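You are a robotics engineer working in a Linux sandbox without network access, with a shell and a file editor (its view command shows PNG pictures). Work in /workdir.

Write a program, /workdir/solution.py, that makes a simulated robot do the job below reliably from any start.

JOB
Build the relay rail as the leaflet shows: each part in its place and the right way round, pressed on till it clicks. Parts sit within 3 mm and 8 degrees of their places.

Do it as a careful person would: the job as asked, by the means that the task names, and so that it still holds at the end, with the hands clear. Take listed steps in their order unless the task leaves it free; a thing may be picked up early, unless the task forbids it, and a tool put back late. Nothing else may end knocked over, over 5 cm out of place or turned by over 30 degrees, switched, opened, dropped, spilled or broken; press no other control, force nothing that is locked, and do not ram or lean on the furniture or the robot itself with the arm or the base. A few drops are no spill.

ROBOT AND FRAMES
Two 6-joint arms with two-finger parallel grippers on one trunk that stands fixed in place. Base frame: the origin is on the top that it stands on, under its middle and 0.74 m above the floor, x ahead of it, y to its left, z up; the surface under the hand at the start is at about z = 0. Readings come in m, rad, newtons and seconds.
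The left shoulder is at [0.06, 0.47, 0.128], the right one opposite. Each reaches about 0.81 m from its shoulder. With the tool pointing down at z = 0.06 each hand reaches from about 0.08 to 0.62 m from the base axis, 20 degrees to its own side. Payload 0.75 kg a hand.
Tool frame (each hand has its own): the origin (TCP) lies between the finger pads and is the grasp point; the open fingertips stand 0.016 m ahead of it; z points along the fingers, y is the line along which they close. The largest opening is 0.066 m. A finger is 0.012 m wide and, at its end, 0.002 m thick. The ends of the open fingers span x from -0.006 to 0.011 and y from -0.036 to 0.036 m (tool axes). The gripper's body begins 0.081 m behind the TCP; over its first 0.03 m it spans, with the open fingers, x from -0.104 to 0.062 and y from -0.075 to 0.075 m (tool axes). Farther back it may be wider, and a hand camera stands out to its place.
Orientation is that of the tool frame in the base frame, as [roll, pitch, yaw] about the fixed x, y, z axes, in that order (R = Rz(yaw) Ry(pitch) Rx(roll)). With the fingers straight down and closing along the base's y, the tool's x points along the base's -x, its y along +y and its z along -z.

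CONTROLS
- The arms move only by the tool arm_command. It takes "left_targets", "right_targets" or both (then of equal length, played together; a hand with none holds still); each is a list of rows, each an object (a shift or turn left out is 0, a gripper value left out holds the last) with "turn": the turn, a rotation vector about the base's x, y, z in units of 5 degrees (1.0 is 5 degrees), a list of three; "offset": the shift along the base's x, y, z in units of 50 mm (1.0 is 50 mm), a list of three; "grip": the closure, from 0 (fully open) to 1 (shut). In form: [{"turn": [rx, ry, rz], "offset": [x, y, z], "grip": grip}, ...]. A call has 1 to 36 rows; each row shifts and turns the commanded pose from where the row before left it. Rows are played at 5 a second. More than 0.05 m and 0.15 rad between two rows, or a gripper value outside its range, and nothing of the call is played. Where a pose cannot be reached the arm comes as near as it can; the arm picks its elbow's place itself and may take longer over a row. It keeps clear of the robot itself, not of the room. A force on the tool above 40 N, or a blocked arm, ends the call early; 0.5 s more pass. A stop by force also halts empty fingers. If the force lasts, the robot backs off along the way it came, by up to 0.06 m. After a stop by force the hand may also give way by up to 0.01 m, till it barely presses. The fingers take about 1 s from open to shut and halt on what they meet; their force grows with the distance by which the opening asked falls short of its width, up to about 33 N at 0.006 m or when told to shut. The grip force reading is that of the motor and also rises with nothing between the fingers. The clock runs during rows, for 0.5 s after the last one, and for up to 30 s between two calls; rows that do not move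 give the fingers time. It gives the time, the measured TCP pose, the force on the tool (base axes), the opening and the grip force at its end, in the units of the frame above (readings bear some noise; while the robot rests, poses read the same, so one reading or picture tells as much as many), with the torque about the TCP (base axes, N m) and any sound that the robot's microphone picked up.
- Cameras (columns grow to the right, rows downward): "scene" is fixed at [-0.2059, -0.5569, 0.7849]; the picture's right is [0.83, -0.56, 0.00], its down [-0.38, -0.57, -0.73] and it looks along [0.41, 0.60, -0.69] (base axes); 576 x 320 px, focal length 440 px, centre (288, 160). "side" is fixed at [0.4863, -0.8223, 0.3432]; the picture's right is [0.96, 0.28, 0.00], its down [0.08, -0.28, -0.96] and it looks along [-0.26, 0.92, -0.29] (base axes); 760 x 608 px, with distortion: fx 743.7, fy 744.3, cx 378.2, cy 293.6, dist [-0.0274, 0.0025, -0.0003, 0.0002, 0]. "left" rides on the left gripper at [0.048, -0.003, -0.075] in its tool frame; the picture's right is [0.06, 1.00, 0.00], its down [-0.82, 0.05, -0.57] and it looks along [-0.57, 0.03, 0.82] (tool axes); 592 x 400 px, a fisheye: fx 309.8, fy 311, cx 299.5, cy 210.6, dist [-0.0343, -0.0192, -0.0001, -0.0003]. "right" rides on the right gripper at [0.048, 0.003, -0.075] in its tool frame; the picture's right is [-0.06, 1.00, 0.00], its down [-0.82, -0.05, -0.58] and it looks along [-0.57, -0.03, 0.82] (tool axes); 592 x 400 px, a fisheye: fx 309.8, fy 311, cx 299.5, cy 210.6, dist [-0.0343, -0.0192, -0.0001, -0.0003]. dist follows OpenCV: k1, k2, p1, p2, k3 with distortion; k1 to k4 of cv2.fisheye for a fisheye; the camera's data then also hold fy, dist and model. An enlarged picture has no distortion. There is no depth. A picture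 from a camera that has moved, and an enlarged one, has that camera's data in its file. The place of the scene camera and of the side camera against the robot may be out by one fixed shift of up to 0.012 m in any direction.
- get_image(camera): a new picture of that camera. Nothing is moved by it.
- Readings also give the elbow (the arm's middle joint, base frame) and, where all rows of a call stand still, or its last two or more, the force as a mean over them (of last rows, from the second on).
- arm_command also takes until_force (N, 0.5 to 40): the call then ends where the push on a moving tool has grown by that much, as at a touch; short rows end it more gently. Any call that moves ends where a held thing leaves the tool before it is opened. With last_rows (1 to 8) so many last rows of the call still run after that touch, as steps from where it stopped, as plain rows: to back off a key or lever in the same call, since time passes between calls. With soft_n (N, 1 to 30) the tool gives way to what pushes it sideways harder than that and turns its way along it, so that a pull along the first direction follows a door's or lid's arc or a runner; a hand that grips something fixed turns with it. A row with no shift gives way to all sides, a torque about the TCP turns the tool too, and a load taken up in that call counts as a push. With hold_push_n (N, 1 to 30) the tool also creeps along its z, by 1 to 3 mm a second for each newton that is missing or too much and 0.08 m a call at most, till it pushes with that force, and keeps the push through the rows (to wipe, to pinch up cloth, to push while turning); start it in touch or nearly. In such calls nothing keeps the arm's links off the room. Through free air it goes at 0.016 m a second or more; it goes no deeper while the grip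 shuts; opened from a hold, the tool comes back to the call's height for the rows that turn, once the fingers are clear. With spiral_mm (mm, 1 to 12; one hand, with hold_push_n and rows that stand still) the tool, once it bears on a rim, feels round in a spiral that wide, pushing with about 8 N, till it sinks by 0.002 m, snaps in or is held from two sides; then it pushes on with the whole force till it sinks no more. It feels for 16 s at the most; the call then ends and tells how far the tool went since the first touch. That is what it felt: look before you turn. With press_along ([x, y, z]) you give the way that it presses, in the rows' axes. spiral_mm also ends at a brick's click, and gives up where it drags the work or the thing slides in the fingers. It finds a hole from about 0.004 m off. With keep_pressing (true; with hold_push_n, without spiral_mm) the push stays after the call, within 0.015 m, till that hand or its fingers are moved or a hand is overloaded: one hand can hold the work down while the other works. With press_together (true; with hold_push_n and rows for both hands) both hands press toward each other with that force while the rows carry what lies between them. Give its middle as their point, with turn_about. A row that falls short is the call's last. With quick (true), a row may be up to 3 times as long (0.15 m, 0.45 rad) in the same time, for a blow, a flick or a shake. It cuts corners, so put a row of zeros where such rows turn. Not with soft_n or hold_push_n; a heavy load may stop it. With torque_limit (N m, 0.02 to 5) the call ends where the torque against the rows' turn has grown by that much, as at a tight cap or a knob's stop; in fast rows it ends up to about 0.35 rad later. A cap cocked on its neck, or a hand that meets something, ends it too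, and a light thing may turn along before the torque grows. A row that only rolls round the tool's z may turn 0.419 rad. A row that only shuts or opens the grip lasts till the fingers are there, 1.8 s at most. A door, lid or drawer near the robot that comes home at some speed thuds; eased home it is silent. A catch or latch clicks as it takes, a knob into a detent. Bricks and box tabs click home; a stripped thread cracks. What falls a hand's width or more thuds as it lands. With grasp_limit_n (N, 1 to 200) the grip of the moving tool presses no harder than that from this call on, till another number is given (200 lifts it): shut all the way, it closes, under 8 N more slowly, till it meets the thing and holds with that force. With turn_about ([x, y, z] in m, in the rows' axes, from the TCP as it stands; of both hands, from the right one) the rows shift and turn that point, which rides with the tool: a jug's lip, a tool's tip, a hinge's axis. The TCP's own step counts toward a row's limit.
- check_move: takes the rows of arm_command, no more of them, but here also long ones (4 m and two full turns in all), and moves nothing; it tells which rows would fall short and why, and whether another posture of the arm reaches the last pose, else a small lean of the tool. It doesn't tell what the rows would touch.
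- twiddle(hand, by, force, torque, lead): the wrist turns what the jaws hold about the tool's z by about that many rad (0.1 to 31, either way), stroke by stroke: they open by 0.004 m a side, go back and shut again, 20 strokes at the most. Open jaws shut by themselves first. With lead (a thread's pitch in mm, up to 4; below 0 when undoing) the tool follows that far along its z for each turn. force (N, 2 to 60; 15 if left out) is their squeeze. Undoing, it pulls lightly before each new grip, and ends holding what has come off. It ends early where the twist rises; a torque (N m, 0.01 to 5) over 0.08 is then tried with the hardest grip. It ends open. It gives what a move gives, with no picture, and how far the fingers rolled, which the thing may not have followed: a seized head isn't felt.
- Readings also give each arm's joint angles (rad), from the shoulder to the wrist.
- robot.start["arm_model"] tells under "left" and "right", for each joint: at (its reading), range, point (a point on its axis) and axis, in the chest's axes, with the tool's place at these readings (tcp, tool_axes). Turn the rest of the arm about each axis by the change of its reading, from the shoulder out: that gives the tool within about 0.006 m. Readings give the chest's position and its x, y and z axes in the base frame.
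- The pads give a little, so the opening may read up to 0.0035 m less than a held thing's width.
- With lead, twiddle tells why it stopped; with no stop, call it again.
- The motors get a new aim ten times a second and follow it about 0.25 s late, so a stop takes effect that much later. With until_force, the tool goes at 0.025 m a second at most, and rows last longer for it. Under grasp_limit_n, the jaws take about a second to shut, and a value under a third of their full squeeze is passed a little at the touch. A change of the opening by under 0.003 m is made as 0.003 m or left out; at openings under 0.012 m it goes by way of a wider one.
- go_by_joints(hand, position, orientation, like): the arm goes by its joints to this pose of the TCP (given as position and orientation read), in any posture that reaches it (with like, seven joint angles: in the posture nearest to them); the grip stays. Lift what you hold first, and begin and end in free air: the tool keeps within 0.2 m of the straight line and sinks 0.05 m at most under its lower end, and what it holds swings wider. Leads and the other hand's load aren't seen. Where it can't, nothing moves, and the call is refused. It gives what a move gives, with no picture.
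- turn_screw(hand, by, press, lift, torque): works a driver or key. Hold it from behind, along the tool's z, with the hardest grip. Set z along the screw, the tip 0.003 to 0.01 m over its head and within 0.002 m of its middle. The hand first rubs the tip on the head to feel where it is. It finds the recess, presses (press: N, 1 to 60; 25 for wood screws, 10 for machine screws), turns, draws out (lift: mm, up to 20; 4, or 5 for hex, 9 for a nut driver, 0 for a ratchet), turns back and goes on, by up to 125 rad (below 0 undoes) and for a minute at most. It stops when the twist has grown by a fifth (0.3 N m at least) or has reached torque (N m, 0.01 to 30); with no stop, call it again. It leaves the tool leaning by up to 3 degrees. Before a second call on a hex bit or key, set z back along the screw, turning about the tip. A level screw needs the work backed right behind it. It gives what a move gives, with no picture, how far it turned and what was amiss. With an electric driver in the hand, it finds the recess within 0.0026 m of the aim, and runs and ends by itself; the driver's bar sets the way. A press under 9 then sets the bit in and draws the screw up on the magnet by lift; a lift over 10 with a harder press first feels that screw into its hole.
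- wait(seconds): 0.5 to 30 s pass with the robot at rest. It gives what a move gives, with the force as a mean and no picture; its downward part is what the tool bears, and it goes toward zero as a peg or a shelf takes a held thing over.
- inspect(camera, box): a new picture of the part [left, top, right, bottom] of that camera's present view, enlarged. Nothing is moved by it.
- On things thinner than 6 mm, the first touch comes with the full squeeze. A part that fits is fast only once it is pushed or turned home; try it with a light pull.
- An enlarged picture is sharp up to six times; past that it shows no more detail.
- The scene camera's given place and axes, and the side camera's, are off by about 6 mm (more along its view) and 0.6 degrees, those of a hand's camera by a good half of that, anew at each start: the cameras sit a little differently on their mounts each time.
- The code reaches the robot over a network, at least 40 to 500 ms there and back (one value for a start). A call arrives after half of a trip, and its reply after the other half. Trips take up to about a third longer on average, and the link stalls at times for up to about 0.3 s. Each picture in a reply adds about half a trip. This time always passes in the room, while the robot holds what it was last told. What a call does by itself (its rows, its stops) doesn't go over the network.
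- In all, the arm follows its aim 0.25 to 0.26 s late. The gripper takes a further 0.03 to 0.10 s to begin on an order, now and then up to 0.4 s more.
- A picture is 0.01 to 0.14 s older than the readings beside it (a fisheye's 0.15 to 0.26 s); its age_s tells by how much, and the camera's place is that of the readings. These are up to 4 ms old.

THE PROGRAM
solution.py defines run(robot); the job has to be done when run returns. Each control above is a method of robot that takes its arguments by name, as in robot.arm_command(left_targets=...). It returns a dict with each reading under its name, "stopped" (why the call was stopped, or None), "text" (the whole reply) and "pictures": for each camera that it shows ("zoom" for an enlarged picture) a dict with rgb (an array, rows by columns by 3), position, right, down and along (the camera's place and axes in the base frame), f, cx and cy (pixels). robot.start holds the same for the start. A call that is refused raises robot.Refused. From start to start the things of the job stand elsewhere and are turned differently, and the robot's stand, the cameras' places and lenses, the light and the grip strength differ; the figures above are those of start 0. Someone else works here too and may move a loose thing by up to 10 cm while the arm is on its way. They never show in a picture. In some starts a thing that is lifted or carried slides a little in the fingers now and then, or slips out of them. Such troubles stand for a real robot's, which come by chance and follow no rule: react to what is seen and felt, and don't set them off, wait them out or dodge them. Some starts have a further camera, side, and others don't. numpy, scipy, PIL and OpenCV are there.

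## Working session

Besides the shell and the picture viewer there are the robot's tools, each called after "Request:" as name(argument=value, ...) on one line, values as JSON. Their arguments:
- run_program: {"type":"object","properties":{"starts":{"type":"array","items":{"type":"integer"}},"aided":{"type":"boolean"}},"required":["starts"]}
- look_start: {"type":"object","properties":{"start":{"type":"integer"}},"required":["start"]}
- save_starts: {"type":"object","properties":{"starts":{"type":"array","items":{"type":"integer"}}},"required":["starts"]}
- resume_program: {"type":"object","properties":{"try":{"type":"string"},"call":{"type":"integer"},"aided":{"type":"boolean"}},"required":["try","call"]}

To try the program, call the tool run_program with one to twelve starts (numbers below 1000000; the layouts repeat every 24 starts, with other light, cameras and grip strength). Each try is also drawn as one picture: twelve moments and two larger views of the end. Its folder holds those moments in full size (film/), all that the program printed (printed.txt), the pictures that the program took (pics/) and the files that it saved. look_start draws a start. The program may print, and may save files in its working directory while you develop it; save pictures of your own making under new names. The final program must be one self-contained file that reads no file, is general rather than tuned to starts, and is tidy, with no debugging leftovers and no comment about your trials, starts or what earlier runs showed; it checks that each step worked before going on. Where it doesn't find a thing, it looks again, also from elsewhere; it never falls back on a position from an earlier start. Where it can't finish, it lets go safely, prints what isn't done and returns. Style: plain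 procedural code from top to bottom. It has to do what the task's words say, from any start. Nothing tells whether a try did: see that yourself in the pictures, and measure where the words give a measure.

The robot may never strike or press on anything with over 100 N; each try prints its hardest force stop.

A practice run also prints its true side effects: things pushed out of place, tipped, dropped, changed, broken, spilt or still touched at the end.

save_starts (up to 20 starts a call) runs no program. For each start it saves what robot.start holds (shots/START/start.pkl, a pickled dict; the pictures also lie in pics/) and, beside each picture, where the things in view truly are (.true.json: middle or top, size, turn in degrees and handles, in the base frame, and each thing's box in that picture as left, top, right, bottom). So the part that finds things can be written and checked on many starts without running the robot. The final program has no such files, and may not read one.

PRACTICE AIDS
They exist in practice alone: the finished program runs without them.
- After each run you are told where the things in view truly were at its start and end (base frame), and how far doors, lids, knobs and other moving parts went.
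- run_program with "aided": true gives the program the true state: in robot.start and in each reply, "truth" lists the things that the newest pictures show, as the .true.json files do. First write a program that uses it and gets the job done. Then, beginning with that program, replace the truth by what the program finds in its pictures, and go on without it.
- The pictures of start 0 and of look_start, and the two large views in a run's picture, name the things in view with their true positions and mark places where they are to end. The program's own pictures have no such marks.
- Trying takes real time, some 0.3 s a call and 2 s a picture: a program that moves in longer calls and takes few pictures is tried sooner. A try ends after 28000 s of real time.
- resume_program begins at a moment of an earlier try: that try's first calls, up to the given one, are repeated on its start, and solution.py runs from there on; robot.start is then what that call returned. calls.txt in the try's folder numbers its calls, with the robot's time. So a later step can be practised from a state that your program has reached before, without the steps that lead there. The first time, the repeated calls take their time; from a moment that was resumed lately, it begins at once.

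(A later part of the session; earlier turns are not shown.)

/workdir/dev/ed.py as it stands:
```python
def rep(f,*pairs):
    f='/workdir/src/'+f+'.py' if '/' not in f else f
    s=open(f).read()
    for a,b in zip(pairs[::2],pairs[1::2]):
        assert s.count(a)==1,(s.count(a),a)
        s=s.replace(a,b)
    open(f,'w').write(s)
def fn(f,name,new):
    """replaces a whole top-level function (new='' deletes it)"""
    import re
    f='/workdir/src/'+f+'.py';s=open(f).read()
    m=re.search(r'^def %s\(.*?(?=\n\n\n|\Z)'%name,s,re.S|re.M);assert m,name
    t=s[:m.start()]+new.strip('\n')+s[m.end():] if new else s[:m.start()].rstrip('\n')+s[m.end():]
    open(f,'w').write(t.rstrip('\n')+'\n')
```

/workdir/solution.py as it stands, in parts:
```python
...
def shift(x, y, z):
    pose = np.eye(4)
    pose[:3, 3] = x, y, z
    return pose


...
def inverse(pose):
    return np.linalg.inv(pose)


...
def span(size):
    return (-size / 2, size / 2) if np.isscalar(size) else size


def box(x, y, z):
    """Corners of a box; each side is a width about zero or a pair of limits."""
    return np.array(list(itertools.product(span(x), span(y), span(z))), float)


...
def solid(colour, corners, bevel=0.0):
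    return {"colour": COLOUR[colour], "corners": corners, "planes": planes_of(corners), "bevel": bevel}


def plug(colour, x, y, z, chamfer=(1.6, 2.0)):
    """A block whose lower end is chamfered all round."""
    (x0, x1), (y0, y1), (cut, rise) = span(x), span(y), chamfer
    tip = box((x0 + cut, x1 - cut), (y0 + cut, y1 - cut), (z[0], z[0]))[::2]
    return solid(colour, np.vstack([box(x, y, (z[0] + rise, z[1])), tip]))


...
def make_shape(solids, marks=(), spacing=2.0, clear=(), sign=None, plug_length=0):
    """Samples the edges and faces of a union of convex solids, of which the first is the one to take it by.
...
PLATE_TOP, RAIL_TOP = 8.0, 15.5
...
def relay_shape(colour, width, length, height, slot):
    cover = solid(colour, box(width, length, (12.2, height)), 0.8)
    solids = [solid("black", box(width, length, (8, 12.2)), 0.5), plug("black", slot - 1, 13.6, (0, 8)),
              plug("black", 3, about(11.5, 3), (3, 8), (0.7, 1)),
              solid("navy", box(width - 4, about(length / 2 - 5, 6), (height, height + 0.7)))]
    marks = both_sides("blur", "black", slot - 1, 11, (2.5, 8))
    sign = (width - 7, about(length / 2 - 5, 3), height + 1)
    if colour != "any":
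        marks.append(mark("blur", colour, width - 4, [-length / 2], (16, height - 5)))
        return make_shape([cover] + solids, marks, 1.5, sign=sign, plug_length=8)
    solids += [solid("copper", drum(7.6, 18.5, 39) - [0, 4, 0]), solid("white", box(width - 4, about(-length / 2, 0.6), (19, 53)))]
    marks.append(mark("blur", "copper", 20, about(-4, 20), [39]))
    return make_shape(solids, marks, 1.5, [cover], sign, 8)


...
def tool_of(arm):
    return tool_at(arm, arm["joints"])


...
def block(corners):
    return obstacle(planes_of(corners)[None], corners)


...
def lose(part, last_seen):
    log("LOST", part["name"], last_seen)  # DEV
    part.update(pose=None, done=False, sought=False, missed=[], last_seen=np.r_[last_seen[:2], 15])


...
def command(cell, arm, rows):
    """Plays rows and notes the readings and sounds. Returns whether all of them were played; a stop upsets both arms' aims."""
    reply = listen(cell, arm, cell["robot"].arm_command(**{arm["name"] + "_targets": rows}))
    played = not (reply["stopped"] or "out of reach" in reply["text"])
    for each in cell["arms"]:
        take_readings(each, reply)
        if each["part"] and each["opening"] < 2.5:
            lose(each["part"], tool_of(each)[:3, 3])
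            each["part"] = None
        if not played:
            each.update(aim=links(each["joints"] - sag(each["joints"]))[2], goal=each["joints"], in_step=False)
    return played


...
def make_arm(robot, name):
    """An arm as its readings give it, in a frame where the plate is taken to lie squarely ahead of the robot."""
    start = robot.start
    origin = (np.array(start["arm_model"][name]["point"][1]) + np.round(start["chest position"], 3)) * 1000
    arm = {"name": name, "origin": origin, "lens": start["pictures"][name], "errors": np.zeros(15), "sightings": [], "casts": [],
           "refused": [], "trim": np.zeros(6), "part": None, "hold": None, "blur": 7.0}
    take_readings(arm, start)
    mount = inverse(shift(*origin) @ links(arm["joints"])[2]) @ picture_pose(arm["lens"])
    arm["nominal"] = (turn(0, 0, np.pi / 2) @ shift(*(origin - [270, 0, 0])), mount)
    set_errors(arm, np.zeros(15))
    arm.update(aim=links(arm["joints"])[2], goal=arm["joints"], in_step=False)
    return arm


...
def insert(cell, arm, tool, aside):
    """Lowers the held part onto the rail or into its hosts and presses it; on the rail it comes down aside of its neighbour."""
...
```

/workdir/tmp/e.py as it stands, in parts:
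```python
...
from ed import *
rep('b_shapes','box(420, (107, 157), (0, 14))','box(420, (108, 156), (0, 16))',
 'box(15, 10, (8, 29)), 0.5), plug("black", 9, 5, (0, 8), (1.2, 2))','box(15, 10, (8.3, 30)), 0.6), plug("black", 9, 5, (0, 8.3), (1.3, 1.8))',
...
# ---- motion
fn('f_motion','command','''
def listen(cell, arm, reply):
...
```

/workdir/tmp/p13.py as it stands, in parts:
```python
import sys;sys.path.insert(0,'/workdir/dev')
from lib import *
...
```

```bash
cd /workdir && cat src/h_find.py
```

```text
# ---------------------------------------------------------------- finding the parts

CHIP, SPINS = 20, 36


def templates_of(shape):
    """The shape's looks from all round, CHIP pixels in radius: for each way of looking, its edges and its colours."""
    if "templates" not in shape:
        rng, radius, count = np.random.default_rng(0), np.linalg.norm(shape["size"]) / 2, 230
        rotations, edges, patches = [], [], []
        for k in range(count):
            camera = turn(0, 0, 2.399963 * k) @ turn(0, np.arccos(1 - (2 * k + 1) / count), 0) @ shift(0, 0, -250)
            view = {"pose": shift(*shape["middle"]) @ camera, "focal": 250 * CHIP / radius, "centre": np.array([40, 40]),
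                    "blocked": np.zeros((80, 80))}
            lines, (pixels, tints, areas) = outline(shape, np.eye(4), view), patches_of(shape, np.eye(4), view)
            weights = np.cumsum(lines["weight"] * np.where(lines["before"] == lines["behind"], 0.4, 1))
            chosen = np.searchsorted(weights, (np.arange(52) + 0.5) / 52 * weights[-1])
            edges.append(np.hstack([lines["pixels"] - 40, lines["direction"]])[chosen])
            areas = areas * np.where(tints > COLOUR["blur"], 1, 0.001)
            chosen = np.searchsorted(np.cumsum(areas), (np.arange(30) + rng.random(30)) / 30.01 * areas.sum())
            patches.append(np.column_stack([pixels - 40, tints])[chosen])
            rotations.append(camera[:3, :3].T)
        spun, edges, patches = spins(2, np.arange(SPINS) * 2 * np.pi / SPINS)[:, None], np.array(edges), np.array(patches)
        flat = np.swapaxes(spun[..., :2, :2], -1, -2)
        ways = edges[..., 2:] @ flat
        layers = np.concatenate([np.round(np.arctan2(ways[..., 1], ways[..., 0]) / np.pi * 8) % 8,
                                 np.broadcast_to(8 + patches[..., 2], (SPINS, count, 30))], -1)
        spots = np.round(np.concatenate([edges[..., :2], patches[..., :2]], 1) @ flat) + CHIP + 1
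        shape["templates"] = ((spun @ np.array(rotations)).reshape(-1, 3, 3).astype(np.float32),
                              np.stack([layers, spots[..., 1], spots[..., 0]]).reshape(3, SPINS * count, -1).astype(np.uint8))
    return shape["templates"]


def chip_layers(view, point, radius, reach, colours):
    """The view as if aimed at the point, at the templates' scale: eight layers of edges and one for each colour."""
    ahead = unit(point - view["pose"][:3, 3])
    right = unit(cross(view["pose"][:3, 1], ahead))
    axes = np.column_stack([right, cross(ahead, right), ahead])
    steps = np.arange(-2 * (CHIP + 1 + reach), 2 * (CHIP + 1 + reach) + 1) / 2 * radius / CHIP
    pixels = pixels_of(view, point + steps[:, None, None] * axes[:, 1] + steps[:, None] * axes[:, 0])
    level = int(np.clip(np.log2(np.linalg.norm(pixels[60, 60] - pixels[60, 61])) + 0.5, 0, 4))
    tones, seen = tones_of(sample(view, pixels, level)), in_sight(view, pixels)
    across, down = (cv2.Sobel(tones, -1, *order) for order in ((1, 0), (0, 1)))
    xx, yy, xy = dot(across, across), dot(down, down), dot(across, down)
    strength = (xx + yy) / (xx + yy + 0.35 ** 2) * np.sqrt((xx + yy) / (cv2.dilate(xx + yy, np.ones((3, 3))) + 1e-6))
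    angle = np.arctan2(2 * xy, xx - yy)
    layers = [cv2.dilate(strength * np.maximum(np.cos(angle - k * np.pi / 4), 0) ** 2, np.ones((4, 4))) for k in range(8)]
    layers += [likeness(colour, tones) for colour in colours]
    stack = np.zeros((8 + len(COLOURS), len(steps) // 2 + 1, len(steps) // 2 + 1), np.uint8)
    for number, layer in zip([*range(8), *(8 + colour for colour in colours)], layers):
        stack[number] = cv2.pyrDown(np.where(seen, layer * 255, 90).astype(np.uint8))
    return stack, axes


def guesses(shape, view, point, leaning, reach):
    """The few poses near the point whose templates suit the view best; they lie on a face unless leaning is allowed."""
    radius = np.linalg.norm(shape["size"]) / 2
    layers, axes = chip_layers(view, point, radius, reach, set(shape["tint"]))
    rotations, features = templates_of(shape)
    rotations = axes @ rotations
    flat = np.abs(rotations[:, 2]).max(1) > np.cos(11 * DEG)
    keep = np.flatnonzero(flat | leaning)
    windows = np.lib.stride_tricks.sliding_window_view(layers, (2 * reach + 1,) * 2, (1, 2))
    scores = np.vstack([windows[tuple(features[:, some])].sum(1, np.uint16) for some in np.array_split(keep, len(keep) // 200 + 1)])
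    best, poses = scores.max((1, 2)).astype(float), []
    for number in range(8 if leaning else 4):
        k = (best * (flat[keep] | (number > 3))).argmax()
        row, column = np.unravel_index(scores[k].argmax(), scores.shape[1:])
        pose = shift(*(point + axes[:, :2] @ [column - reach, row - reach] * radius / CHIP))
        pose[:3, :3] = cv2.Rodrigues(rotation_vector(rotations[keep[k]]))[0]
        poses.append(pose @ shift(*-shape["middle"]))
        for twin in (rotations[keep[k]], rotations[keep[k]] * [-1, -1, 1]):
            best[(rotations[keep] * twin).sum((1, 2)) > 1 + 2 * np.cos(25 * DEG)] = 0
    return poses


SEEDS = {"beige": (110, ["end stop"]), "green": (250, ["earth terminal"]), "blue": (250, ["neutral terminal", "blue socket"]),
         "grey": (350, ["line terminal", "grey socket"]), "white": (200, ["power supply", "white relay"]),
         "black": (50, ["fuse terminal", "black socket", "clear relay", "white relay"]), "red": (50, ["bridge", "red lamp"]),
         "yellow": (60, ["fuse carrier", "yellow lamp"]), "jade": (50, ["green lamp"]), "orange": (150, ["orange relay"]),
         "copper": (90, ["clear relay"])}
SURVEY = [(x, y) for x, column in ((360, (200, 40, -120)), (230, (-170, 10, 200)), (80, (140, 0, -160)), (-80, (-160, 0, 140)),
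                                   (-250, (210, 20, -170)), (-400, (-110, 50, 210)), (-530, (170, 0))) for y in column]
GOOD_ENOUGH = 0.35


def cover(mask, view, hulls, grow=1.5):
    """Paints convex hulls, grown a little, into a mask of half the view's size."""
    for corners in hulls:
        points = np.vstack([corners + (corners[k] - corners) * share for k in (0, -1) for share in (0, 0.3, 0.6)])
        points = (points[:, None] + box(2, 2, 2) * grow).reshape(-1, 3)
        points = points[(points - view["pose"][:3, 3]) @ view["pose"][:3, 2] > 3]
        if len(points) > 2:
            cv2.fillConvexPoly(mask, cv2.convexHull(np.clip(pixels_of(view, points) / 2, -1e4, 1e4).astype(np.int32)), 1)
    return mask


def hulls_of(parts):
    return [carry(part["pose"], corners) for part in parts for corners in part["shape"]["hulls"]]


def seeds_in(cell, view):
    """The blots of part colours that nothing known accounts for, as colour, place, area and view."""
    tones = tones_of(toned(view)["levels"][1])
    size, eye = tones.shape[:2], view["pose"][:3, 3]
    rays = rays_of(view, np.stack(np.meshgrid(np.arange(size[1]), np.arange(size[0])), -1) * 2)
    x, y, _ = np.moveaxis(eye - rays * eye[2] / np.minimum(rays[..., 2:], -0.01), 2, 0)
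    usable = (x > -592) & (x < 420) & (np.abs(y - 50) < 370) & ((np.abs(x) > 215) | (y < 202)) & (view["blocked"][::2, ::2] == 0)
    fixed = [item["corners"] for item in cell["fixtures"][2:] if np.ptp(item["corners"], axis=0).max() < 850]
    usable &= cover(np.zeros(size, np.uint8), view, hulls_of(lying(cell)) + fixed) == 0
    plate, holder, stripe = (cover(np.zeros(size, np.uint8), view, hulls) > 0
                             for hulls in (PLATE["hulls"], HOLDER["hulls"], [box(260, (-59, -52), (8, 8))]))
    usual = {"beige": plate | holder, "grey": plate, "white": plate | (tones[..., 2] < 0.15), "yellow": stripe, "copper": holder}
    supports = [body(part["shape"], part["pose"]) for part in mounted(cell)] + cell["fixtures"][:2]
    seeds = []
    for colour, (least, _) in SEEDS.items():
        mask = (likeness(COLOUR[colour], tones) > 0.45) & usable & ~usual.get(colour, np.False_)
        mask = cv2.morphologyEx(mask.astype(np.uint8), cv2.MORPH_OPEN, np.ones((3, 3)))
        _, _, stats, middles = cv2.connectedComponentsWithStats(cv2.morphologyEx(mask, cv2.MORPH_CLOSE, np.ones((5, 5))))
        for count, middle in zip(stats[1:, 4], middles[1:]):
            ray = rays_of(view, middle * 2)
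            area = count * (2 * eye[2] / ray[2] / view["focal"]) ** 2 / np.linalg.norm(ray)
            if area > least:
                points = eye + ray * (np.arange(120, 7, -4)[:, None] - eye[2]) / ray[2]
                seeds.append((colour, points[np.argmax(gaps(supports, points[:, None]) < 10)], area, view))
    return seeds


def screens_near(cell, point, but=None, more=()):
    """The solids that may hide something at the point."""
    items = cell["fixtures"] + list(more) + bodies(cell, but)
    items += [body(arm["part"]["shape"], tool_of(arm) @ arm["hold"]) for arm in cell["arms"]
              if arm["part"] and arm["part"] is not but]
    items += [block(carry(tool_of(arm), corners)) for arm in cell["arms"] for corners in HOUSINGS + finger_hulls(arm["opening"])
              if np.linalg.norm(tool_of(arm)[:3, 3] - point) < 75]
    near = [item for item in items if (np.maximum(item["low"] - point, point - item["high"]) < 60).all()]
    return stack_planes([planes for item in near for planes in item["solids"][:2]]) if near else None


def views_of(views, point, radius, count=3):
    """The views that show most of what lies round the point, cut down to it."""
    ring = point + drum(radius * 0.7, -5, 5)
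    shares = [in_sight(view, pixels_of(view, ring)).mean() - np.linalg.norm(point - view["pose"][:3, 3]) / 4000 for view in views]
    return [toned(views[k], point, radius + 25) for k in np.argsort(shares)[::-1][:count] if shares[k] > 0.4]


def colour_score(shape, pose, views, screens):
    """How well the colours in the views suit the shape, and how much of it they show, both from 0 to 1."""
    total, weight = 1.0, 2.0
    for view in views:
        pixels, tints, areas = patches_of(shape, pose, view, screens)
        if len(tints):
            areas = areas * (tints > COLOUR["blur"])
            total += likeness(tints, tones_of(sample(view, pixels[None], 1))[0], view["leeway"]) @ areas
            weight += areas.sum()
    return total / weight, min(1, 9 * weight / (shape["tint"] > COLOUR["blur"]).sum())


def judge(shape, pose, views, doubt, screens, prior=None):
    """Fits a pose and scores it by its edges and its colours."""
    pose, score, _ = fit_pose(shape, pose, views, doubt, prior, screens)
    return score * np.prod(colour_score(shape, pose, views, screens)) ** 0.5 / shape["crispness"], pose


def footing(cell, shape, pose, steps=np.zeros((1, 3))):
    """The gap under a shape, shifted by each of the steps; an upright plug may be sunk in the holder or in a mounted part."""
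    slotted = cell["fixtures"][1:2] + [body(part["shape"], part["pose"]) for part in mounted(cell)]
    points = carry(pose, shape["face"][::2]) + steps[:, None]
    sunk = (shape["face"][::2, 2] < shape["plug"] - 0.1) & (pose[2, 2] > 0.9)
    return np.minimum(gaps(slotted, points[:, ~sunk]), gaps(cell["fixtures"][:1], points))


def rested(cell, shape, pose, eye):
    """The pose moved along the line of sight till the shape about rests on what lies under it."""
    middle = carry(pose, shape["middle"])
    steps = (eye - middle) / (eye - middle)[2] * np.arange(-40, 50, 1.0)[:, None]
    return shift(*steps[np.argmax(footing(cell, shape, pose, steps) > -1)]) @ pose


def levelled(shape, pose):
    """The pose tipped about the shape's middle onto the nearest face."""
    upward = pose[:3, np.abs(pose[2, :3]).argmax()]
    axis = cross(upward * np.sign(upward[2]), UP)
    middle = shift(*shape["middle"])
    return nudged(pose @ middle, np.r_[0, 0, 0, unit(axis) * np.arcsin(np.linalg.norm(axis))]) @ inverse(middle)


def grounded(cell, shape, screens, score, pose):
    """Marks a fit down where the shape would float, be sunk, or lean, above all with nothing to lean on."""
    if apart(levelled(shape, pose), pose)[1] > 2 * DEG:
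        score *= 0.94 if screens is not None and outside_by(screens, carry(pose, shape["face"][::2])).min() < 3 else 0.75
    return score * np.interp(footing(cell, shape, pose)[0], [-9, -3, 3, 10], [0.3, 1, 1, 0.75]), pose


def laid(cell, shape, pose, views, doubt, screens):
    """The better of two fits, a free one and one that lies on a face."""
    free = judge(shape, pose, views, doubt, screens, (pose, belief(UP, 6, 50, 90, 40)))
    flat = rested(cell, shape, levelled(shape, free[1]), views[0]["pose"][:3, 3])
    fits = [free, judge(shape, flat, views, 4, screens, (flat, belief(UP, 1.5, 50, 90, 0.2)))]
    return highest(grounded(cell, shape, screens, *fit) for fit in fits)


def highest(fits):
    return max(fits, key=lambda fit: fit[0])


def look_alikes(shape):
    """The turns under which a shape's outline stays the same."""
    return [turn(0, 0, angle * DEG) for angle in range(0, 360, 90 if shape["size"][0] == shape["size"][1] else 180)]


def right_way(shape, pose, views, screens):
    """The pose turned so that the shape's sign lies on the dark patch, where the views show that clearly."""
    if shape["sign"] is None:
        return pose
    x, y, z = shape["sign"]
    points = np.array(list(itertools.product(np.linspace(*span(x), 5), np.linspace(*y, 4), [z])))
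    poses = np.array([pose @ extra for extra in look_alikes(shape)])
    spots, darkness = spread(poses, points), np.zeros(len(poses))
    for view in views:
        pixels, eye = pixels_of(view, spots), view["pose"][:3, 3]
        seen = in_sight(view, pixels) & (unit(eye - spots) @ pose[:3, 2] > 0.25)
        if screens is not None:
            seen &= ~hidden(screens, spots.reshape(-1, 3), eye).reshape(seen.shape)
        if seen.sum(1).min() > 5:
            darkness -= (tones_of(sample(view, pixels, 1))[..., 2] * seen).sum(1) / seen.sum(1)
    log("way", darkness - darkness[0])  # DEV
    return poses[darkness.argmax()] if darkness.max() - darkness[0] > 0.12 else pose


def best_pose(cell, shape, point, views, leaning, screens, reach=8):
    """The best pose for a shape near a point, with its score."""
    first, doubt = views[0], np.linalg.norm(shape["size"]) / 14
    starts = [rested(cell, shape, pose, first["pose"][:3, 3]) for pose in guesses(shape, first, point, leaning, reach)]
    found = [judge(shape, pose, [first], doubt, screens, (pose, belief(UP, 3, 50, 90, 20))) for pose in starts]
    found.sort(key=lambda fit: -fit[0])
    turns = look_alikes(shape) if shape["sign"] else [np.eye(4)]
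    found = [laid(cell, shape, pose @ extra, views, 5, screens) for score, pose in found[:4] for extra in turns
             if score > max(0.2, found[0][0] * 0.75)]
    return highest(found) if found else (0.0, None)


def standing(cell, score, pose, name):
    """A fit's score, less for each time that a close look has found no such part there."""
    middle = carry(pose, SHAPES[name]["middle"])
    return score * 0.75 ** sum(name == other and np.linalg.norm(middle - point) < 20 for other, point in cell["mistakes"])


def find_parts(cell, views):
    """Looks for the missing parts in the views. Returns the places of the blots that remain unexplained."""
    for leaning, needed in ((False, 0.52), (True, GOOD_ENOUGH), (None, None)):
        missing = {part["name"] for part in cell["parts"] if part["pose"] is None}
        seeds, found = [], []
        for seed in sorted((seed for view in views for seed in seeds_in(cell, view)) if missing else [], key=lambda seed: -seed[2]):
            fresh = all(seed[0] != other[0] or np.linalg.norm(seed[1] - other[1]) > 6 + other[2] ** 0.5 / 4 for other in seeds)
            if fresh and missing & set(SEEDS[seed[0]][1]):
                seeds.append(seed)
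        if needed is None or not seeds:
            return [seed[1] for seed in seeds]
        for colour, point, area, view in seeds:
            if any(score > 0.6 and gaps([body(SHAPES[name], pose)], point[None], enough=5) < 4 for score, pose, name in found):
                continue
            screens = screens_near(cell, point)
            for name in sorted(missing & set(SEEDS[colour][1])):
                shape, minor = SHAPES[name], colour in ("black", "copper") and "relay" in name
                radius = np.linalg.norm(shape["size"]) / 2
                near = views_of([view], point, radius) + views_of([other for other in views if other is not view], point, radius, 2)
                if near and (area < 2200 if minor else area > np.prod(np.sort(shape["size"])[:2]) / 3):
                    score, pose = best_pose(cell, shape, point, near, leaning, screens, 14 if minor else 9)
                    if score and sum(in_sight(one, pixels_of(one, carry(pose, shape["face"]))).mean() for one in near) > 0.7:
                        found.append((score, pose, name))
        for score, pose, name in sorted(found, key=lambda fit: -standing(cell, *fit)):
            part = next((part for part in cell["parts"] if part["name"] == name and part["pose"] is None), None)
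            if part and score > needed:
                core = (part["shape"]["hulls"][0] + part["shape"]["hulls"][0].mean(0)) / 2
                if gaps(cell["fixtures"] + bodies(cell), carry(pose, core)) > -1:
                    part.update(pose=pose, sure=score > 0.5)
                    part["score"] = score  # DEV
                    log("found", name, score, middle_of(part), pose[2, :3])  # DEV
        cell["found"] = cell.get("found", []) + found  # DEV


def take_in(cell, views, but=None):
    """Looks for the missing parts, and for those that seem to be gone from their spots; these keep them unless they turn up."""
    doubted = []
    for part in lying(cell, but):
        near = [] if part["done"] else views_of(views, middle_of(part), radius_of(part))
        if near:
            suited, shown = colour_score(part["shape"], part["pose"], near, screens_near(cell, middle_of(part), part))
            if suited < 0.3 and shown > 0.6:
                log("gone", part["name"], suited, shown)  # DEV
                doubted.append((part, part["pose"]))
                part["pose"] = None
    blots = find_parts(cell, views)
    for part, pose in doubted:
        if part["pose"] is None:
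            part.update(pose=pose, sure=False)
    return blots


def search(cell, wanted):
    """Looks for parts where they were last seen, then over the whole table and closely at what is in doubt there."""
    def found():
        return all(part["pose"] is not None for part in wanted)

    for part, (distance, radius) in itertools.product(wanted, ((290, 150), (200, 80))):
        part["sought"] = True
        if part["pose"] is None and part["last_seen"] is not None:
            take_in(cell, look_at(cell, part["last_seen"], distance, [radius], 3))
    for scatter in (0, 110):
        if not found():
            spots = np.array(SURVEY) + scatter * (cell["dice"].random(2) - 0.5)
            blots = take_in(cell, [view for spot in spots for view in look_at(cell, np.r_[spot, 10], 290, [145], 1)])
            for blot in sorted(blots[:10], key=lambda blot: blot[0]):
                if not found() and gaps(bodies(cell), blot[None] + UP) > 5:
                    take_in(cell, look_at(cell, blot, 200, [75], 2))
    return found()
```

```bash
cd /workdir && cat > dev/final.sh <<'EOF'
cd /workdir && cat src/*.py | grep -v '# DEV$' > solution.py && python dev/lint.py
EOF
cat > dev/lint.py <<'EOF'
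import ast,builtins,re,collections
s=open('/workdir/solution.py').read();t=ast.parse(s)
top=set()
for n in t.body:
    if isinstance(n,ast.FunctionDef): top.add(n.name)
    elif isinstance(n,(ast.Import,ast.ImportFrom)): top|={a.asname or a.name for a in n.names}
    elif isinstance(n,ast.Assign): top|={m.id for x in n.targets for m in ast.walk(x) if isinstance(m,ast.Name)}
loads=collections.Counter(n.id for n in ast.walk(t) if isinstance(n,ast.Name) and isinstance(n.ctx,ast.Load))
print('unused top',[n for n in top if not loads[n]])
for f in t.body:
    if isinstance(f,ast.FunctionDef):
        st={n.id for n in ast.walk(f) if isinstance(n,ast.Name) and not isinstance(n.ctx,ast.Load)}|{n.arg for n in ast.walk(f) if isinstance(n,ast.arg)}|{n.name for n in ast.walk(f) if isinstance(n,(ast.FunctionDef,ast.ExceptHandler)) and n is not f and n.name}
        ld={n.id for n in ast.walk(f) if isinstance(n,ast.Name) and isinstance(n.ctx,ast.Load)}
        und=ld-st-top-set(dir(builtins));un=st-ld-{'_'};sh=st&top
        if und or un or sh: print(f.name,'undefined',und,'unused',un,'shadows',sh)
keys=collections.Counter(re.findall(r'"(\w+)"',s))+collections.Counter(re.findall(r'[(, ](\w+)=',s))
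print('keys once',[k for k in set(re.findall(r'"(\w+)":',s))|set(re.findall(r'\["(\w+)"\]',s)) if keys[k]==1])
print(len(s.splitlines()),'lines; longest',max(map(len,s.splitlines())), re.findall(r'.*(?:DEV|open\(|pickle|#).*',s))
EOF
bash dev/final.sh; python -c "
import time;t=time.time();import solution;print(time.time()-t)"; rm -rf __pycache__
```

```text
unused top ['run']
plug undefined set() unused set() shadows {'rise'}
relay_shape undefined set() unused set() shadows {'cover'}
make_arm undefined set() unused set() shadows {'mount'}
keys once ['turn', 'along', 'down', 'zoom', 'arm_model']
2096 lines; longest 132 ['# ---------------------------------------------------------------- geometry', '# ---------------------------------------------------------------- shapes', '# Each colour is a range of redness, of blueness and of brightness, measured against the table top.', '# ---------------------------------------------------------------- vision', 'ALIKE = 10  # so many samples of an edge err together', '# ---------------------------------------------------------------- arms', '# ---------------------------------------------------------------- the room and the hand in it', 'TIP = shift(-PINCH[0], 0, -FINGER[0, 0])  # the tool as seen from between its fingertips', '# ---------------------------------------------------------------- moving', '# ---------------------------------------------------------------- looking', 'UNSEEN = block(box(2000, 2000, (0, 58)))  # stands in for the parts till they are found', '# ---------------------------------------------------------------- finding the parts', '# ---------------------------------------------------------------- planning', 'RIDGES = [block(box(278, y, (PLATE_TOP, RAIL_TOP + 2))) for y in ((-17.5, -12.5), (12.5, 17.5))]  #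 shutting fingers catch on these', '# ---------------------------------------------------------------- handling', '# ---------------------------------------------------------------- the job']
0.5125925540924072
```

```bash
cd /workdir && cat > tmp/e10.py <<'EOF'
import sys;sys.path.insert(0,'/workdir/dev')
from ed import *
rep('b_shapes','(cut, rise) = span(x)','(cut, height) = span(x)','(z[0] + rise, z[1])','(z[0] + height, z[1])',
 '    cover = solid(colour','    lid = solid(colour','make_shape([cover] + solids','make_shape([lid] + solids','1.5, [cover], sign','1.5, [lid], sign')
rep('g_look','    mount = inverse(shift(*origin)','    camera = inverse(shift(*origin)','[270, 0, 0])), mount)','[270, 0, 0])), camera)')
rep('f_motion','''            lose(each["part"], tool_of(each)[:3, 3])
''','''            print("The", each["part"]["name"], "has slipped out of the fingers; it will be looked for.")
            lose(each["part"], tool_of(each)[:3, 3])
''')
rep('i_plan','''RIDGES = [block(box(278, y, (PLATE_TOP, RAIL_TOP + 2))) for y in ((-17.5, -12.5), (12.5, 17.5))]  # shutting fingers catch on these
''','''# Shutting fingers would catch on the rail's edges.
RIDGES = [block(box(278, y, (PLATE_TOP, RAIL_TOP + 2))) for y in ((-17.5, -12.5), (12.5, 17.5))]
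''')
EOF
python tmp/e10.py && bash dev/final.sh | cut -c1-200 && rm -rf tmp/src_031 && cp -r src tmp/src_031 && cp solution.py tmp/final_031.py; df -h /workdir | tail -1; du -sh runs; ls runs/030_start134 | head -20; ls runs/030_start134/pics | wc -l
```

```text
unused top ['run']
keys once ['zoom', 'arm_model', 'along', 'turn', 'down']
2098 lines; longest 132 ['# ---------------------------------------------------------------- geometry', '# ---------------------------------------------------------------- shapes', '# Each colour is a
/dev/vda        252G  7.2G   75G   9% /
5.6G	runs
calls.txt
cp1000.pkl
cp1048.pkl
cp1072.pkl
cp1117.pkl
cp1147.pkl
cp1191.pkl
cp1233.pkl
cp152.pkl
cp188.pkl
cp213.pkl
cp252.pkl
cp276.pkl
cp312.pkl
cp356.pkl
cp388.pkl
cp438.pkl
cp499.pkl
cp531.pkl
cp570.pkl
624
```

Request:
run_program(starts=[142,143,144,145,146,147,148], aided=false)

```text
start 142: the program ran to its end; ended at 2275 s after 1347 calls; force stops 0; side effects: none; picture: runs/031_start142/film.png
truly, at the start (base frame, m): end stop middle [0.202, 0.404, 0.021], turned -108.0 degrees; earth terminal middle [0.197, 0.551, 0.008], turned 51.0 degrees; neutral terminal middle [0.318, 0.525, 0.008], turned -179.0 degrees; line terminal middle [0.15, 0.323, 0.008], turned -74.0 degrees; line terminal middle [0.349, 0.324, 0.008], turned 31.0 degrees; fuse terminal middle [0.137, 0.172, 0.009], turned 7.0 degrees; rail power supply middle [0.46, -0.245, 0.018], turned -72.0 degrees; rail socket middle [0.114, 0.073, 0.016], turned -142.0 degrees; rail socket middle [0.187, -0.221, 0.016], turned -163.0 degrees; rail socket middle [0.277, -0.16, 0.01], turned 106.0 degrees; end stop middle [0.437, 0.39, 0.021], turned -65.0 degrees; terminal bridge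 middle [0.337, 0.09, 0.012], turned 80.0 degrees; fuse carrier middle [0.368, -0.138, 0.008], turned 11.0 degrees; lamp module middle [0.239, 0.212, 0.013], turned 61.0 degrees; lamp module middle [0.243, 0.162, 0.013], turned 177.0 degrees; lamp module middle [0.454, -0.038, 0.005], turned -85.0 degrees
truly, at the end (base frame, m): end stop middle [0.275, 0.224, 0.032], turned -91.0 degrees; earth terminal middle [0.275, 0.211, 0.039], turned 90.0 degrees; neutral terminal middle [0.275, 0.195, 0.039], turned -90.0 degrees; line terminal middle [0.275, 0.162, 0.039], turned -90.0 degrees; line terminal middle [0.275, 0.178, 0.039], turned -90.0 degrees; fuse terminal middle [0.275, 0.144, 0.034], turned -90.0 degrees; rail power supply middle [0.275, 0.109, 0.041], turned -89.0 degrees; rail socket middle [0.275, 0.064, 0.027], turned -90.0 degrees; rail socket middle [0.275, 0.023, 0.027], turned -90.0 degrees; rail socket middle [0.275, -0.009, 0.027], turned -90.0 degrees; end stop middle [0.275, -0.024, 0.032], turned 90.0 degrees; terminal bridge middle [0.275, 0.17, 0.069], turned 90.0 degrees; fuse carrier middle [0.275, 0.144, 0.064], turned -90.0 degrees; lamp module middle [0.256, 0.064, 0.049], turned 90.0 degrees; lamp module middle [0.256, 0.023, 0.049], turned 90.0 degrees; lamp module middle [0.255, -0.008, 0.049], turned 90.0 degrees
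All parts are mounted.

start 143: the program ran to its end; ended at 1918 s after 1100 calls; force stops 0; side effects: none; picture: runs/031_start143/film.png
truly, at the start (base frame, m): end stop middle [0.287, 0.383, 0.021], turned -65.0 degrees; earth terminal middle [0.452, 0.495, 0.008], turned -146.0 degrees; neutral terminal middle [0.117, 0.317, 0.008], turned 132.0 degrees; line terminal middle [0.222, 0.5, 0.008], turned -4.0 degrees; line terminal middle [0.437, 0.371, 0.008], turned 29.0 degrees; fuse terminal middle [0.353, 0.574, 0.009], turned -165.0 degrees; rail power supply middle [0.31, -0.14, 0.018], turned -102.0 degrees; rail socket middle [0.469, -0.227, 0.016], turned 132.0 degrees; rail socket middle [0.133, -0.297, 0.016], turned -79.0 degrees; rail socket middle [0.156, -0.134, 0.01], turned -157.0 degrees; end stop middle [0.318, 0.33, 0.021], turned -68.0 degrees; terminal bridge middle [0.193, 0.364, 0.005], turned 68.0 degrees; fuse carrier middle [0.36, 0.166, 0.008], turned 9.0 degrees; lamp module middle [0.371, 0.338, 0.005], turned 177.0 degrees; lamp module middle [0.189, 0.159, 0.005], turned 38.0 degrees; lamp module middle [0.275, 0.001, 0.014], turned 164.0 degrees
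truly, at the end (base frame, m): end stop middle [0.275, 0.224, 0.032], turned -91.0 degrees; earth terminal middle [0.275, 0.211, 0.039], turned -90.0 degrees; neutral terminal middle [0.275, 0.195, 0.039], turned -90.0 degrees; line terminal middle [0.275, 0.162, 0.039], turned -90.0 degrees; line terminal middle [0.275, 0.178, 0.039], turned -90.0 degrees; fuse terminal middle [0.275, 0.144, 0.034], turned -90.0 degrees; rail power supply middle [0.275, 0.109, 0.041], turned -90.0 degrees; rail socket middle [0.275, 0.064, 0.027], turned -90.0 degrees; rail socket middle [0.275, 0.023, 0.027], turned -90.0 degrees; rail socket middle [0.275, -0.009, 0.027], turned -89.0 degrees; end stop middle [0.275, -0.024, 0.032], turned 90.0 degrees; terminal bridge middle [0.275, 0.17, 0.069], turned 90.0 degrees; fuse carrier middle [0.275, 0.144, 0.065], turned -90.0 degrees; lamp module middle [0.255, 0.064, 0.051], turned 90.0 degrees; lamp module middle [0.255, 0.023, 0.049], turned 89.0 degrees; lamp module middle [0.256, -0.009, 0.049], turned 90.0 degrees
All parts are mounted.

start 144: the program ran to its end; ended at 2466 s after 1266 calls; force stops 0; side effects: none; picture: runs/031_start144/film.png
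truly, at the start (base frame, m): end stop middle [0.198, 0.301, 0.021], turned -95.0 degrees; earth terminal middle [0.082, 0.091, 0.008], turned -105.0 degrees; neutral terminal middle [0.334, 0.183, 0.008], turned -103.0 degrees; line terminal middle [0.217, 0.193, 0.008], turned -110.0 degrees; line terminal middle [0.107, 0.254, 0.008], turned 138.0 degrees; fuse terminal middle [0.389, 0.287, 0.009], turned -159.0 degrees; rail power supply middle [0.11, -0.095, 0.018], turned -85.0 degrees; rail socket middle [0.309, -0.258, 0.016], turned 179.0 degrees; rail socket middle [0.217, -0.243, 0.016], turned 106.0 degrees; rail socket middle [0.361, -0.354, 0.01], turned -90.0 degrees; end stop middle [0.379, 0.389, 0.021], turned -69.0 degrees; terminal bridge middle [0.189, -0.017, 0.005], turned -104.0 degrees; fuse carrier middle [0.311, 0.047, 0.016], turned 91.0 degrees; lamp module middle [0.363, 0.048, 0.005], turned 107.0 degrees; lamp module middle [0.243, 0.055, 0.013], turned -36.0 degrees; lamp module middle [0.278, -0.06, 0.014], turned 1.0 degrees
truly, at the end (base frame, m): end stop middle [0.275, -0.124, 0.032], turned 90.0 degrees; earth terminal middle [0.275, 0.111, 0.039], turned -90.0 degrees; neutral terminal middle [0.275, 0.095, 0.039], turned -90.0 degrees; line terminal middle [0.275, 0.078, 0.039], turned 90.0 degrees; line terminal middle [0.275, 0.062, 0.039], turned -90.0 degrees; fuse terminal middle [0.275, 0.044, 0.034], turned 90.0 degrees; rail power supply middle [0.275, 0.009, 0.041], turned -90.0 degrees; rail socket middle [0.275, -0.036, 0.027], turned -90.0 degrees; rail socket middle [0.275, -0.077, 0.027], turned -90.0 degrees; rail socket middle [0.275, -0.109, 0.027], turned -90.0 degrees; end stop middle [0.275,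 0.124, 0.032], turned -91.0 degrees; terminal bridge middle [0.275, 0.07, 0.069], turned 89.0 degrees; fuse carrier middle [0.275, 0.044, 0.065], turned 90.0 degrees; lamp module middle [0.256, -0.036, 0.049], turned 89.0 degrees; lamp module middle [0.256, -0.077, 0.049], turned 89.0 degrees; lamp module middle [0.256, -0.108, 0.049], turned 90.0 degrees
All parts are mounted.

start 145: the program ran to its end; ended at 2082 s after 1184 calls; force stops 0; side effects: none; picture: runs/031_start145/film.png
truly, at the start (base frame, m): end stop middle [0.352, 0.197, 0.021], turned -85.0 degrees; earth terminal middle [0.464, 0.346, 0.008], turned 5.0 degrees; neutral terminal middle [0.101, 0.32, 0.008], turned -36.0 degrees; line terminal middle [0.145, 0.21, 0.008], turned 146.0 degrees; line terminal middle [0.346, 0.407, 0.008], turned -80.0 degrees; fuse terminal middle [0.227, 0.408, 0.009], turned 67.0 degrees; rail power supply middle [0.167, -0.104, 0.018], turned -159.0 degrees; rail socket middle [0.28, -0.243, 0.016], turned 78.0 degrees; rail socket middle [0.152, -0.271, 0.016], turned 124.0 degrees; rail socket middle [0.365, -0.337, 0.01], turned -74.0 degrees; end stop middle [0.247, 0.293, 0.021], turned -67.0 degrees; terminal bridge middle [0.338, 0.316, 0.005], turned 51.0 degrees; fuse carrier middle [0.479, 0.272, 0.008], turned -149.0 degrees; lamp module middle [0.117, 0.059, 0.005], turned 37.0 degrees; lamp module middle [0.311, -0.109, 0.013], turned 99.0 degrees; lamp module middle [0.361, 0.057, 0.005], turned 138.0 degrees
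truly, at the end (base frame, m): end stop middle [0.275, -0.124, 0.032], turned 90.0 degrees; earth terminal middle [0.275, 0.111, 0.039], turned 91.0 degrees; neutral terminal middle [0.275, 0.094, 0.039], turned -90.0 degrees; line terminal middle [0.275, 0.078, 0.039], turned 90.0 degrees; line terminal middle [0.275, 0.062, 0.039], turned -90.0 degrees; fuse terminal middle [0.275, 0.044, 0.034], turned -90.0 degrees; rail power supply middle [0.275, 0.009, 0.041], turned -90.0 degrees; rail socket middle [0.275, -0.036, 0.027], turned -90.0 degrees; rail socket middle [0.275, -0.077, 0.027], turned -90.0 degrees; rail socket middle [0.275, -0.109, 0.027], turned -90.0 degrees; end stop middle [0.275, 0.124, 0.032], turned -90.0 degrees; terminal bridge middle [0.275, 0.07, 0.069], turned 90.0 degrees; fuse carrier middle [0.275, 0.044, 0.064], turned 90.0 degrees; lamp module middle [0.256, -0.036, 0.049], turned 90.0 degrees; lamp module middle [0.256, -0.077, 0.049], turned 90.0 degrees; lamp module middle [0.256, -0.109, 0.049], turned 91.0 degrees
All parts are mounted.

start 146: the program ran to its end; ended at 2393 s after 1282 calls; force stops 0; side effects: none; picture: runs/031_start146/film.png
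truly, at the start (base frame, m): end stop middle [0.081, 0.217, 0.021], turned -89.0 degrees; earth terminal middle [0.219, 0.282, 0.008], turned -113.0 degrees; neutral terminal middle [0.104, 0.1, 0.008], turned -17.0 degrees; line terminal middle [0.431, 0.338, 0.008], turned -95.0 degrees; line terminal middle [0.308, 0.346, 0.008], turned -91.0 degrees; fuse terminal middle [0.108, 0.307, 0.009], turned -33.0 degrees; rail power supply middle [0.155, -0.162, 0.018], turned 70.0 degrees; rail socket middle [0.347, -0.307, 0.016], turned 69.0 degrees; rail socket middle [0.212, -0.331, 0.016], turned 95.0 degrees; rail socket middle [0.379, -0.207, 0.01], turned -89.0 degrees; end stop middle [0.277, 0.433, 0.021], turned -82.0 degrees; terminal bridge middle [0.302, -0.058, 0.005], turned 74.0 degrees; fuse carrier middle [0.183, 0.085, 0.016], turned 59.0 degrees; lamp module middle [0.257, -0.002, 0.013], turned 24.0 degrees; lamp module middle [0.31, -0.119, 0.005], turned 145.0 degrees; lamp module middle [0.375, 0.331, 0.005], turned -2.0 degrees
truly, at the end (base frame, m): end stop middle [0.225, -0.074, 0.032], turned -90.0 degrees; earth terminal middle [0.225, 0.161, 0.039], turned 91.0 degrees; neutral terminal middle [0.225, 0.144, 0.039], turned -90.0 degrees; line terminal middle [0.225, 0.128, 0.039], turned 90.0 degrees; line terminal middle [0.225, 0.112, 0.039], turned 90.0 degrees; fuse terminal middle [0.225, 0.094, 0.034], turned 90.0 degrees; rail power supply middle [0.225, 0.059, 0.041], turned -90.0 degrees; rail socket middle [0.225, 0.014, 0.027], turned -90.0 degrees; rail socket middle [0.225, -0.027, 0.027], turned -90.0 degrees; rail socket middle [0.225, -0.059, 0.027], turned -91.0 degrees; end stop middle [0.225, 0.174, 0.032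], turned 90.0 degrees; terminal bridge middle [0.225, 0.12, 0.069], turned 90.0 degrees; fuse carrier middle [0.225, 0.094, 0.065], turned -90.0 degrees; lamp module middle [0.205, 0.014, 0.049], turned -89.0 degrees; lamp module middle [0.206, -0.027, 0.049], turned -89.0 degrees; lamp module middle [0.206, -0.058, 0.049], turned 90.0 degrees
All parts are mounted.

start 147: the program ran to its end; ended at 2256 s after 1268 calls; force stops 0; side effects: none; picture: runs/031_start147/film.png
truly, at the start (base frame, m): end stop middle [0.326, 0.256, 0.021], turned -78.0 degrees; earth terminal middle [0.166, 0.334, 0.008], turned 106.0 degrees; neutral terminal middle [0.418, 0.261, 0.008], turned -129.0 degrees; line terminal middle [0.047, 0.206, 0.008], turned 160.0 degrees; line terminal middle [0.281, 0.425, 0.008], turned 119.0 degrees; fuse terminal middle [0.143, 0.166, 0.009], turned 158.0 degrees; rail power supply middle [0.117, 0.056, 0.018], turned 144.0 degrees; rail socket middle [0.481, -0.325, 0.016], turned 6.0 degrees; rail socket middle [0.22, -0.215, 0.016], turned -112.0 degrees; rail socket middle [0.252, -0.337, 0.01], turned 61.0 degrees; end stop middle [0.335, 0.327, 0.021], turned -104.0 degrees; terminal bridge middle [0.268, 0.331, 0.005], turned -117.0 degrees; fuse carrier middle [0.367, 0.47, 0.008], turned -101.0 degrees; lamp module middle [0.369, -0.226, 0.005], turned -147.0 degrees; lamp module middle [0.271, -0.092, 0.014], turned -4.0 degrees; lamp module middle [0.334, 0.199, 0.005], turned 125.0 degrees
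truly, at the end (base frame, m): end stop middle [0.275, -0.124, 0.032], turned 90.0 degrees; earth terminal middle [0.275, 0.111, 0.039], turned -90.0 degrees; neutral terminal middle [0.275, 0.094, 0.039], turned -90.0 degrees; line terminal middle [0.275, 0.078, 0.039], turned -90.0 degrees; line terminal middle [0.275, 0.062, 0.039], turned -90.0 degrees; fuse terminal middle [0.275, 0.044, 0.034], turned -90.0 degrees; rail power supply middle [0.275, 0.009, 0.041], turned -89.0 degrees; rail socket middle [0.275, -0.036, 0.027], turned -90.0 degrees; rail socket middle [0.275, -0.077, 0.027], turned -90.0 degrees; rail socket middle [0.275, -0.109, 0.027], turned -91.0 degrees; end stop middle [0.275, 0.124, 0.032], turned -91.0 degrees; terminal bridge middle [0.275, 0.07, 0.069], turned 90.0 degrees; fuse carrier middle [0.275, 0.044, 0.064], turned 90.0 degrees; lamp module middle [0.256, -0.035, 0.049], turned 90.0 degrees; lamp module middle [0.256, -0.077, 0.05], turned 90.0 degrees; lamp module middle [0.255, -0.109, 0.049], turned 89.0 degrees
All parts are mounted.

start 148: the program ran to its end; ended at 1971 s after 1081 calls; force stops 0; side effects: none; picture: runs/031_start148/film.png
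truly, at the start (base frame, m): end stop middle [0.308, 0.234, 0.021], turned -79.0 degrees; earth terminal middle [0.146, 0.004, 0.008], turned -93.0 degrees; neutral terminal middle [0.076, 0.209, 0.008], turned -35.0 degrees; line terminal middle [0.445, 0.263, 0.008], turned 77.0 degrees; line terminal middle [0.433, 0.352, 0.008], turned 109.0 degrees; fuse terminal middle [0.12, 0.327, 0.009], turned -82.0 degrees; rail power supply middle [0.075, -0.196, 0.018], turned 163.0 degrees; rail socket middle [0.458, -0.353, 0.016], turned -125.0 degrees; rail socket middle [0.271, -0.348, 0.016], turned 127.0 degrees; rail socket middle [0.186, -0.259, 0.01], turned -66.0 degrees; end stop middle [0.292, 0.333, 0.021], turned -106.0 degrees; terminal bridge middle [0.216, 0.295, 0.005], turned -55.0 degrees; fuse carrier middle [0.36, 0.134, 0.008], turned 178.0 degrees; lamp module middle [0.371, 0.232, 0.005], turned 11.0 degrees; lamp module middle [0.345, -0.213, 0.005], turned 30.0 degrees; lamp module middle [0.095, -0.056, 0.005], turned 93.0 degrees
truly, at the end (base frame, m): end stop middle [0.275, -0.124, 0.032], turned 90.0 degrees; earth terminal middle [0.275, 0.111, 0.039], turned 91.0 degrees; neutral terminal middle [0.275, 0.095, 0.039], turned -90.0 degrees; line terminal middle [0.275, 0.078, 0.039], turned -90.0 degrees; line terminal middle [0.275, 0.062, 0.039], turned 90.0 degrees; fuse terminal middle [0.275, 0.044, 0.034], turned -90.0 degrees; rail power supply middle [0.275, 0.009, 0.041], turned -90.0 degrees; rail socket middle [0.275, -0.036, 0.027], turned -90.0 degrees; rail socket middle [0.275, -0.077, 0.027], turned -90.0 degrees; rail socket middle [0.275, -0.109, 0.027], turned -90.0 degrees; end stop middle [0.275, 0.124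, 0.032], turned -90.0 degrees; terminal bridge middle [0.275, 0.07, 0.069], turned -90.0 degrees; fuse carrier middle [0.275, 0.044, 0.065], turned 90.0 degrees; lamp module middle [0.256, -0.036, 0.05], turned 89.0 degrees; lamp module middle [0.255, -0.076, 0.05], turned -90.0 degrees; lamp module middle [0.255, -0.108, 0.049], turned 90.0 degrees
All parts are mounted.
```

```bash
cd /workdir; ls runs/031_start143; head -5 runs/031_start143/calls.txt; tail -260 runs/031_start143/calls.txt | cut -c1-200 | head -80; ls runs/031_start143/pics | tail -5; ls runs/031_start143/film; cat runs/031_start143/pics/$(ls runs/031_start143/pics | grep json | tail -1)
```

```text
calls.txt
film
film.png
pics
printed.txt
solution.py
1 1.0 s go_by_joints
2 4.6 s arm_command
3 5.6 s go_by_joints
4 12.2 s arm_command
5 12.6 s inspect
841 1496.0 s check_move
842 1500.3 s arm_command
843 1500.4 s inspect
844 1500.7 s check_move
845 1502.5 s arm_command
846 1502.7 s check_move
847 1504.4 s arm_command
848 1504.5 s check_move
849 1506.2 s arm_command
850 1507.5 s arm_command
851 1507.6 s check_move
852 1509.9 s arm_command
853 1510.1 s check_move
854 1517.0 s arm_command
855 1518.0 s go_by_joints
856 1522.6 s arm_command
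857 1522.8 s inspect
858 1523.1 s inspect
859 1525.0 s arm_command
860 1526.3 s arm_command
861 1528.0 s arm_command
862 1529.8 s arm_command
863 1531.7 s arm_command
864 1533.0 s arm_command
865 1534.3 s arm_command
866 1535.5 s arm_command
867 1536.8 s arm_command
868 1538.1 s arm_command
869 1539.4 s arm_command
870 1540.4 s arm_command
871 1542.7 s arm_command
872 1543.1 s inspect
873 1543.3 s inspect
874 1546.0 s go_by_joints
875 1550.2 s arm_command
876 1551.1 s go_by_joints
877 1551.3 s check_move
878 1554.8 s arm_command
879 1555.0 s inspect
880 1555.2 s inspect
881 1555.4 s check_move
882 1558.5 s arm_command
883 1558.7 s inspect
884 1558.9 s inspect
885 1561.2 s arm_command
886 1564.8 s arm_command
887 1565.0 s inspect
888 1567.0 s arm_command
889 1568.7 s arm_command
890 1570.5 s arm_command
891 1571.7 s arm_command
892 1574.0 s arm_command
893 1578.9 s arm_command
894 1583.8 s arm_command
895 1584.0 s inspect
896 1584.3 s inspect
897 1586.2 s arm_command
898 1587.9 s arm_command
899 1589.2 s arm_command
900 1590.4 s arm_command
901 1592.4 s arm_command
902 1594.2 s arm_command
903 1595.5 s arm_command
904 1596.8 s arm_command
905 1598.1 s arm_command
906 1599.4 s arm_command
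907 1600.6 s arm_command
908 1601.7 s arm_command
909 1604.0 s arm_command
910 1604.1 s inspect
911 1604.4 s inspect
912 1606.2 s go_by_joints
913 1612.5 s arm_command
914 1613.5 s go_by_joints
915 1616.0 s arm_command
916 1616.1 s inspect
917 1616.3 s inspect
918 1620.1 s arm_command
919 1620.2 s inspect
920 1620.5 s inspect
985_zoom.png
994_zoom.json
994_zoom.png
995_zoom.json
995_zoom.png
00_0s.png
01_48s.png
02_103s.png
03_164s.png
04_266s.png
05_445s.png
06_683s.png
07_890s.png
08_1097s.png
09_1291s.png
10_1590s.png
11_1918s.png
{"position": [0.0623, 0.0597, 0.1966], "right": [-0.2458, 0.8393, -0.485], "down": [0.0805, 0.5162, 0.8527], "along": [0.966, 0.1705, -0.1945], "f": 935.1, "cx": 293.7, "cy": 723.8, "age_s": 0.196}
```

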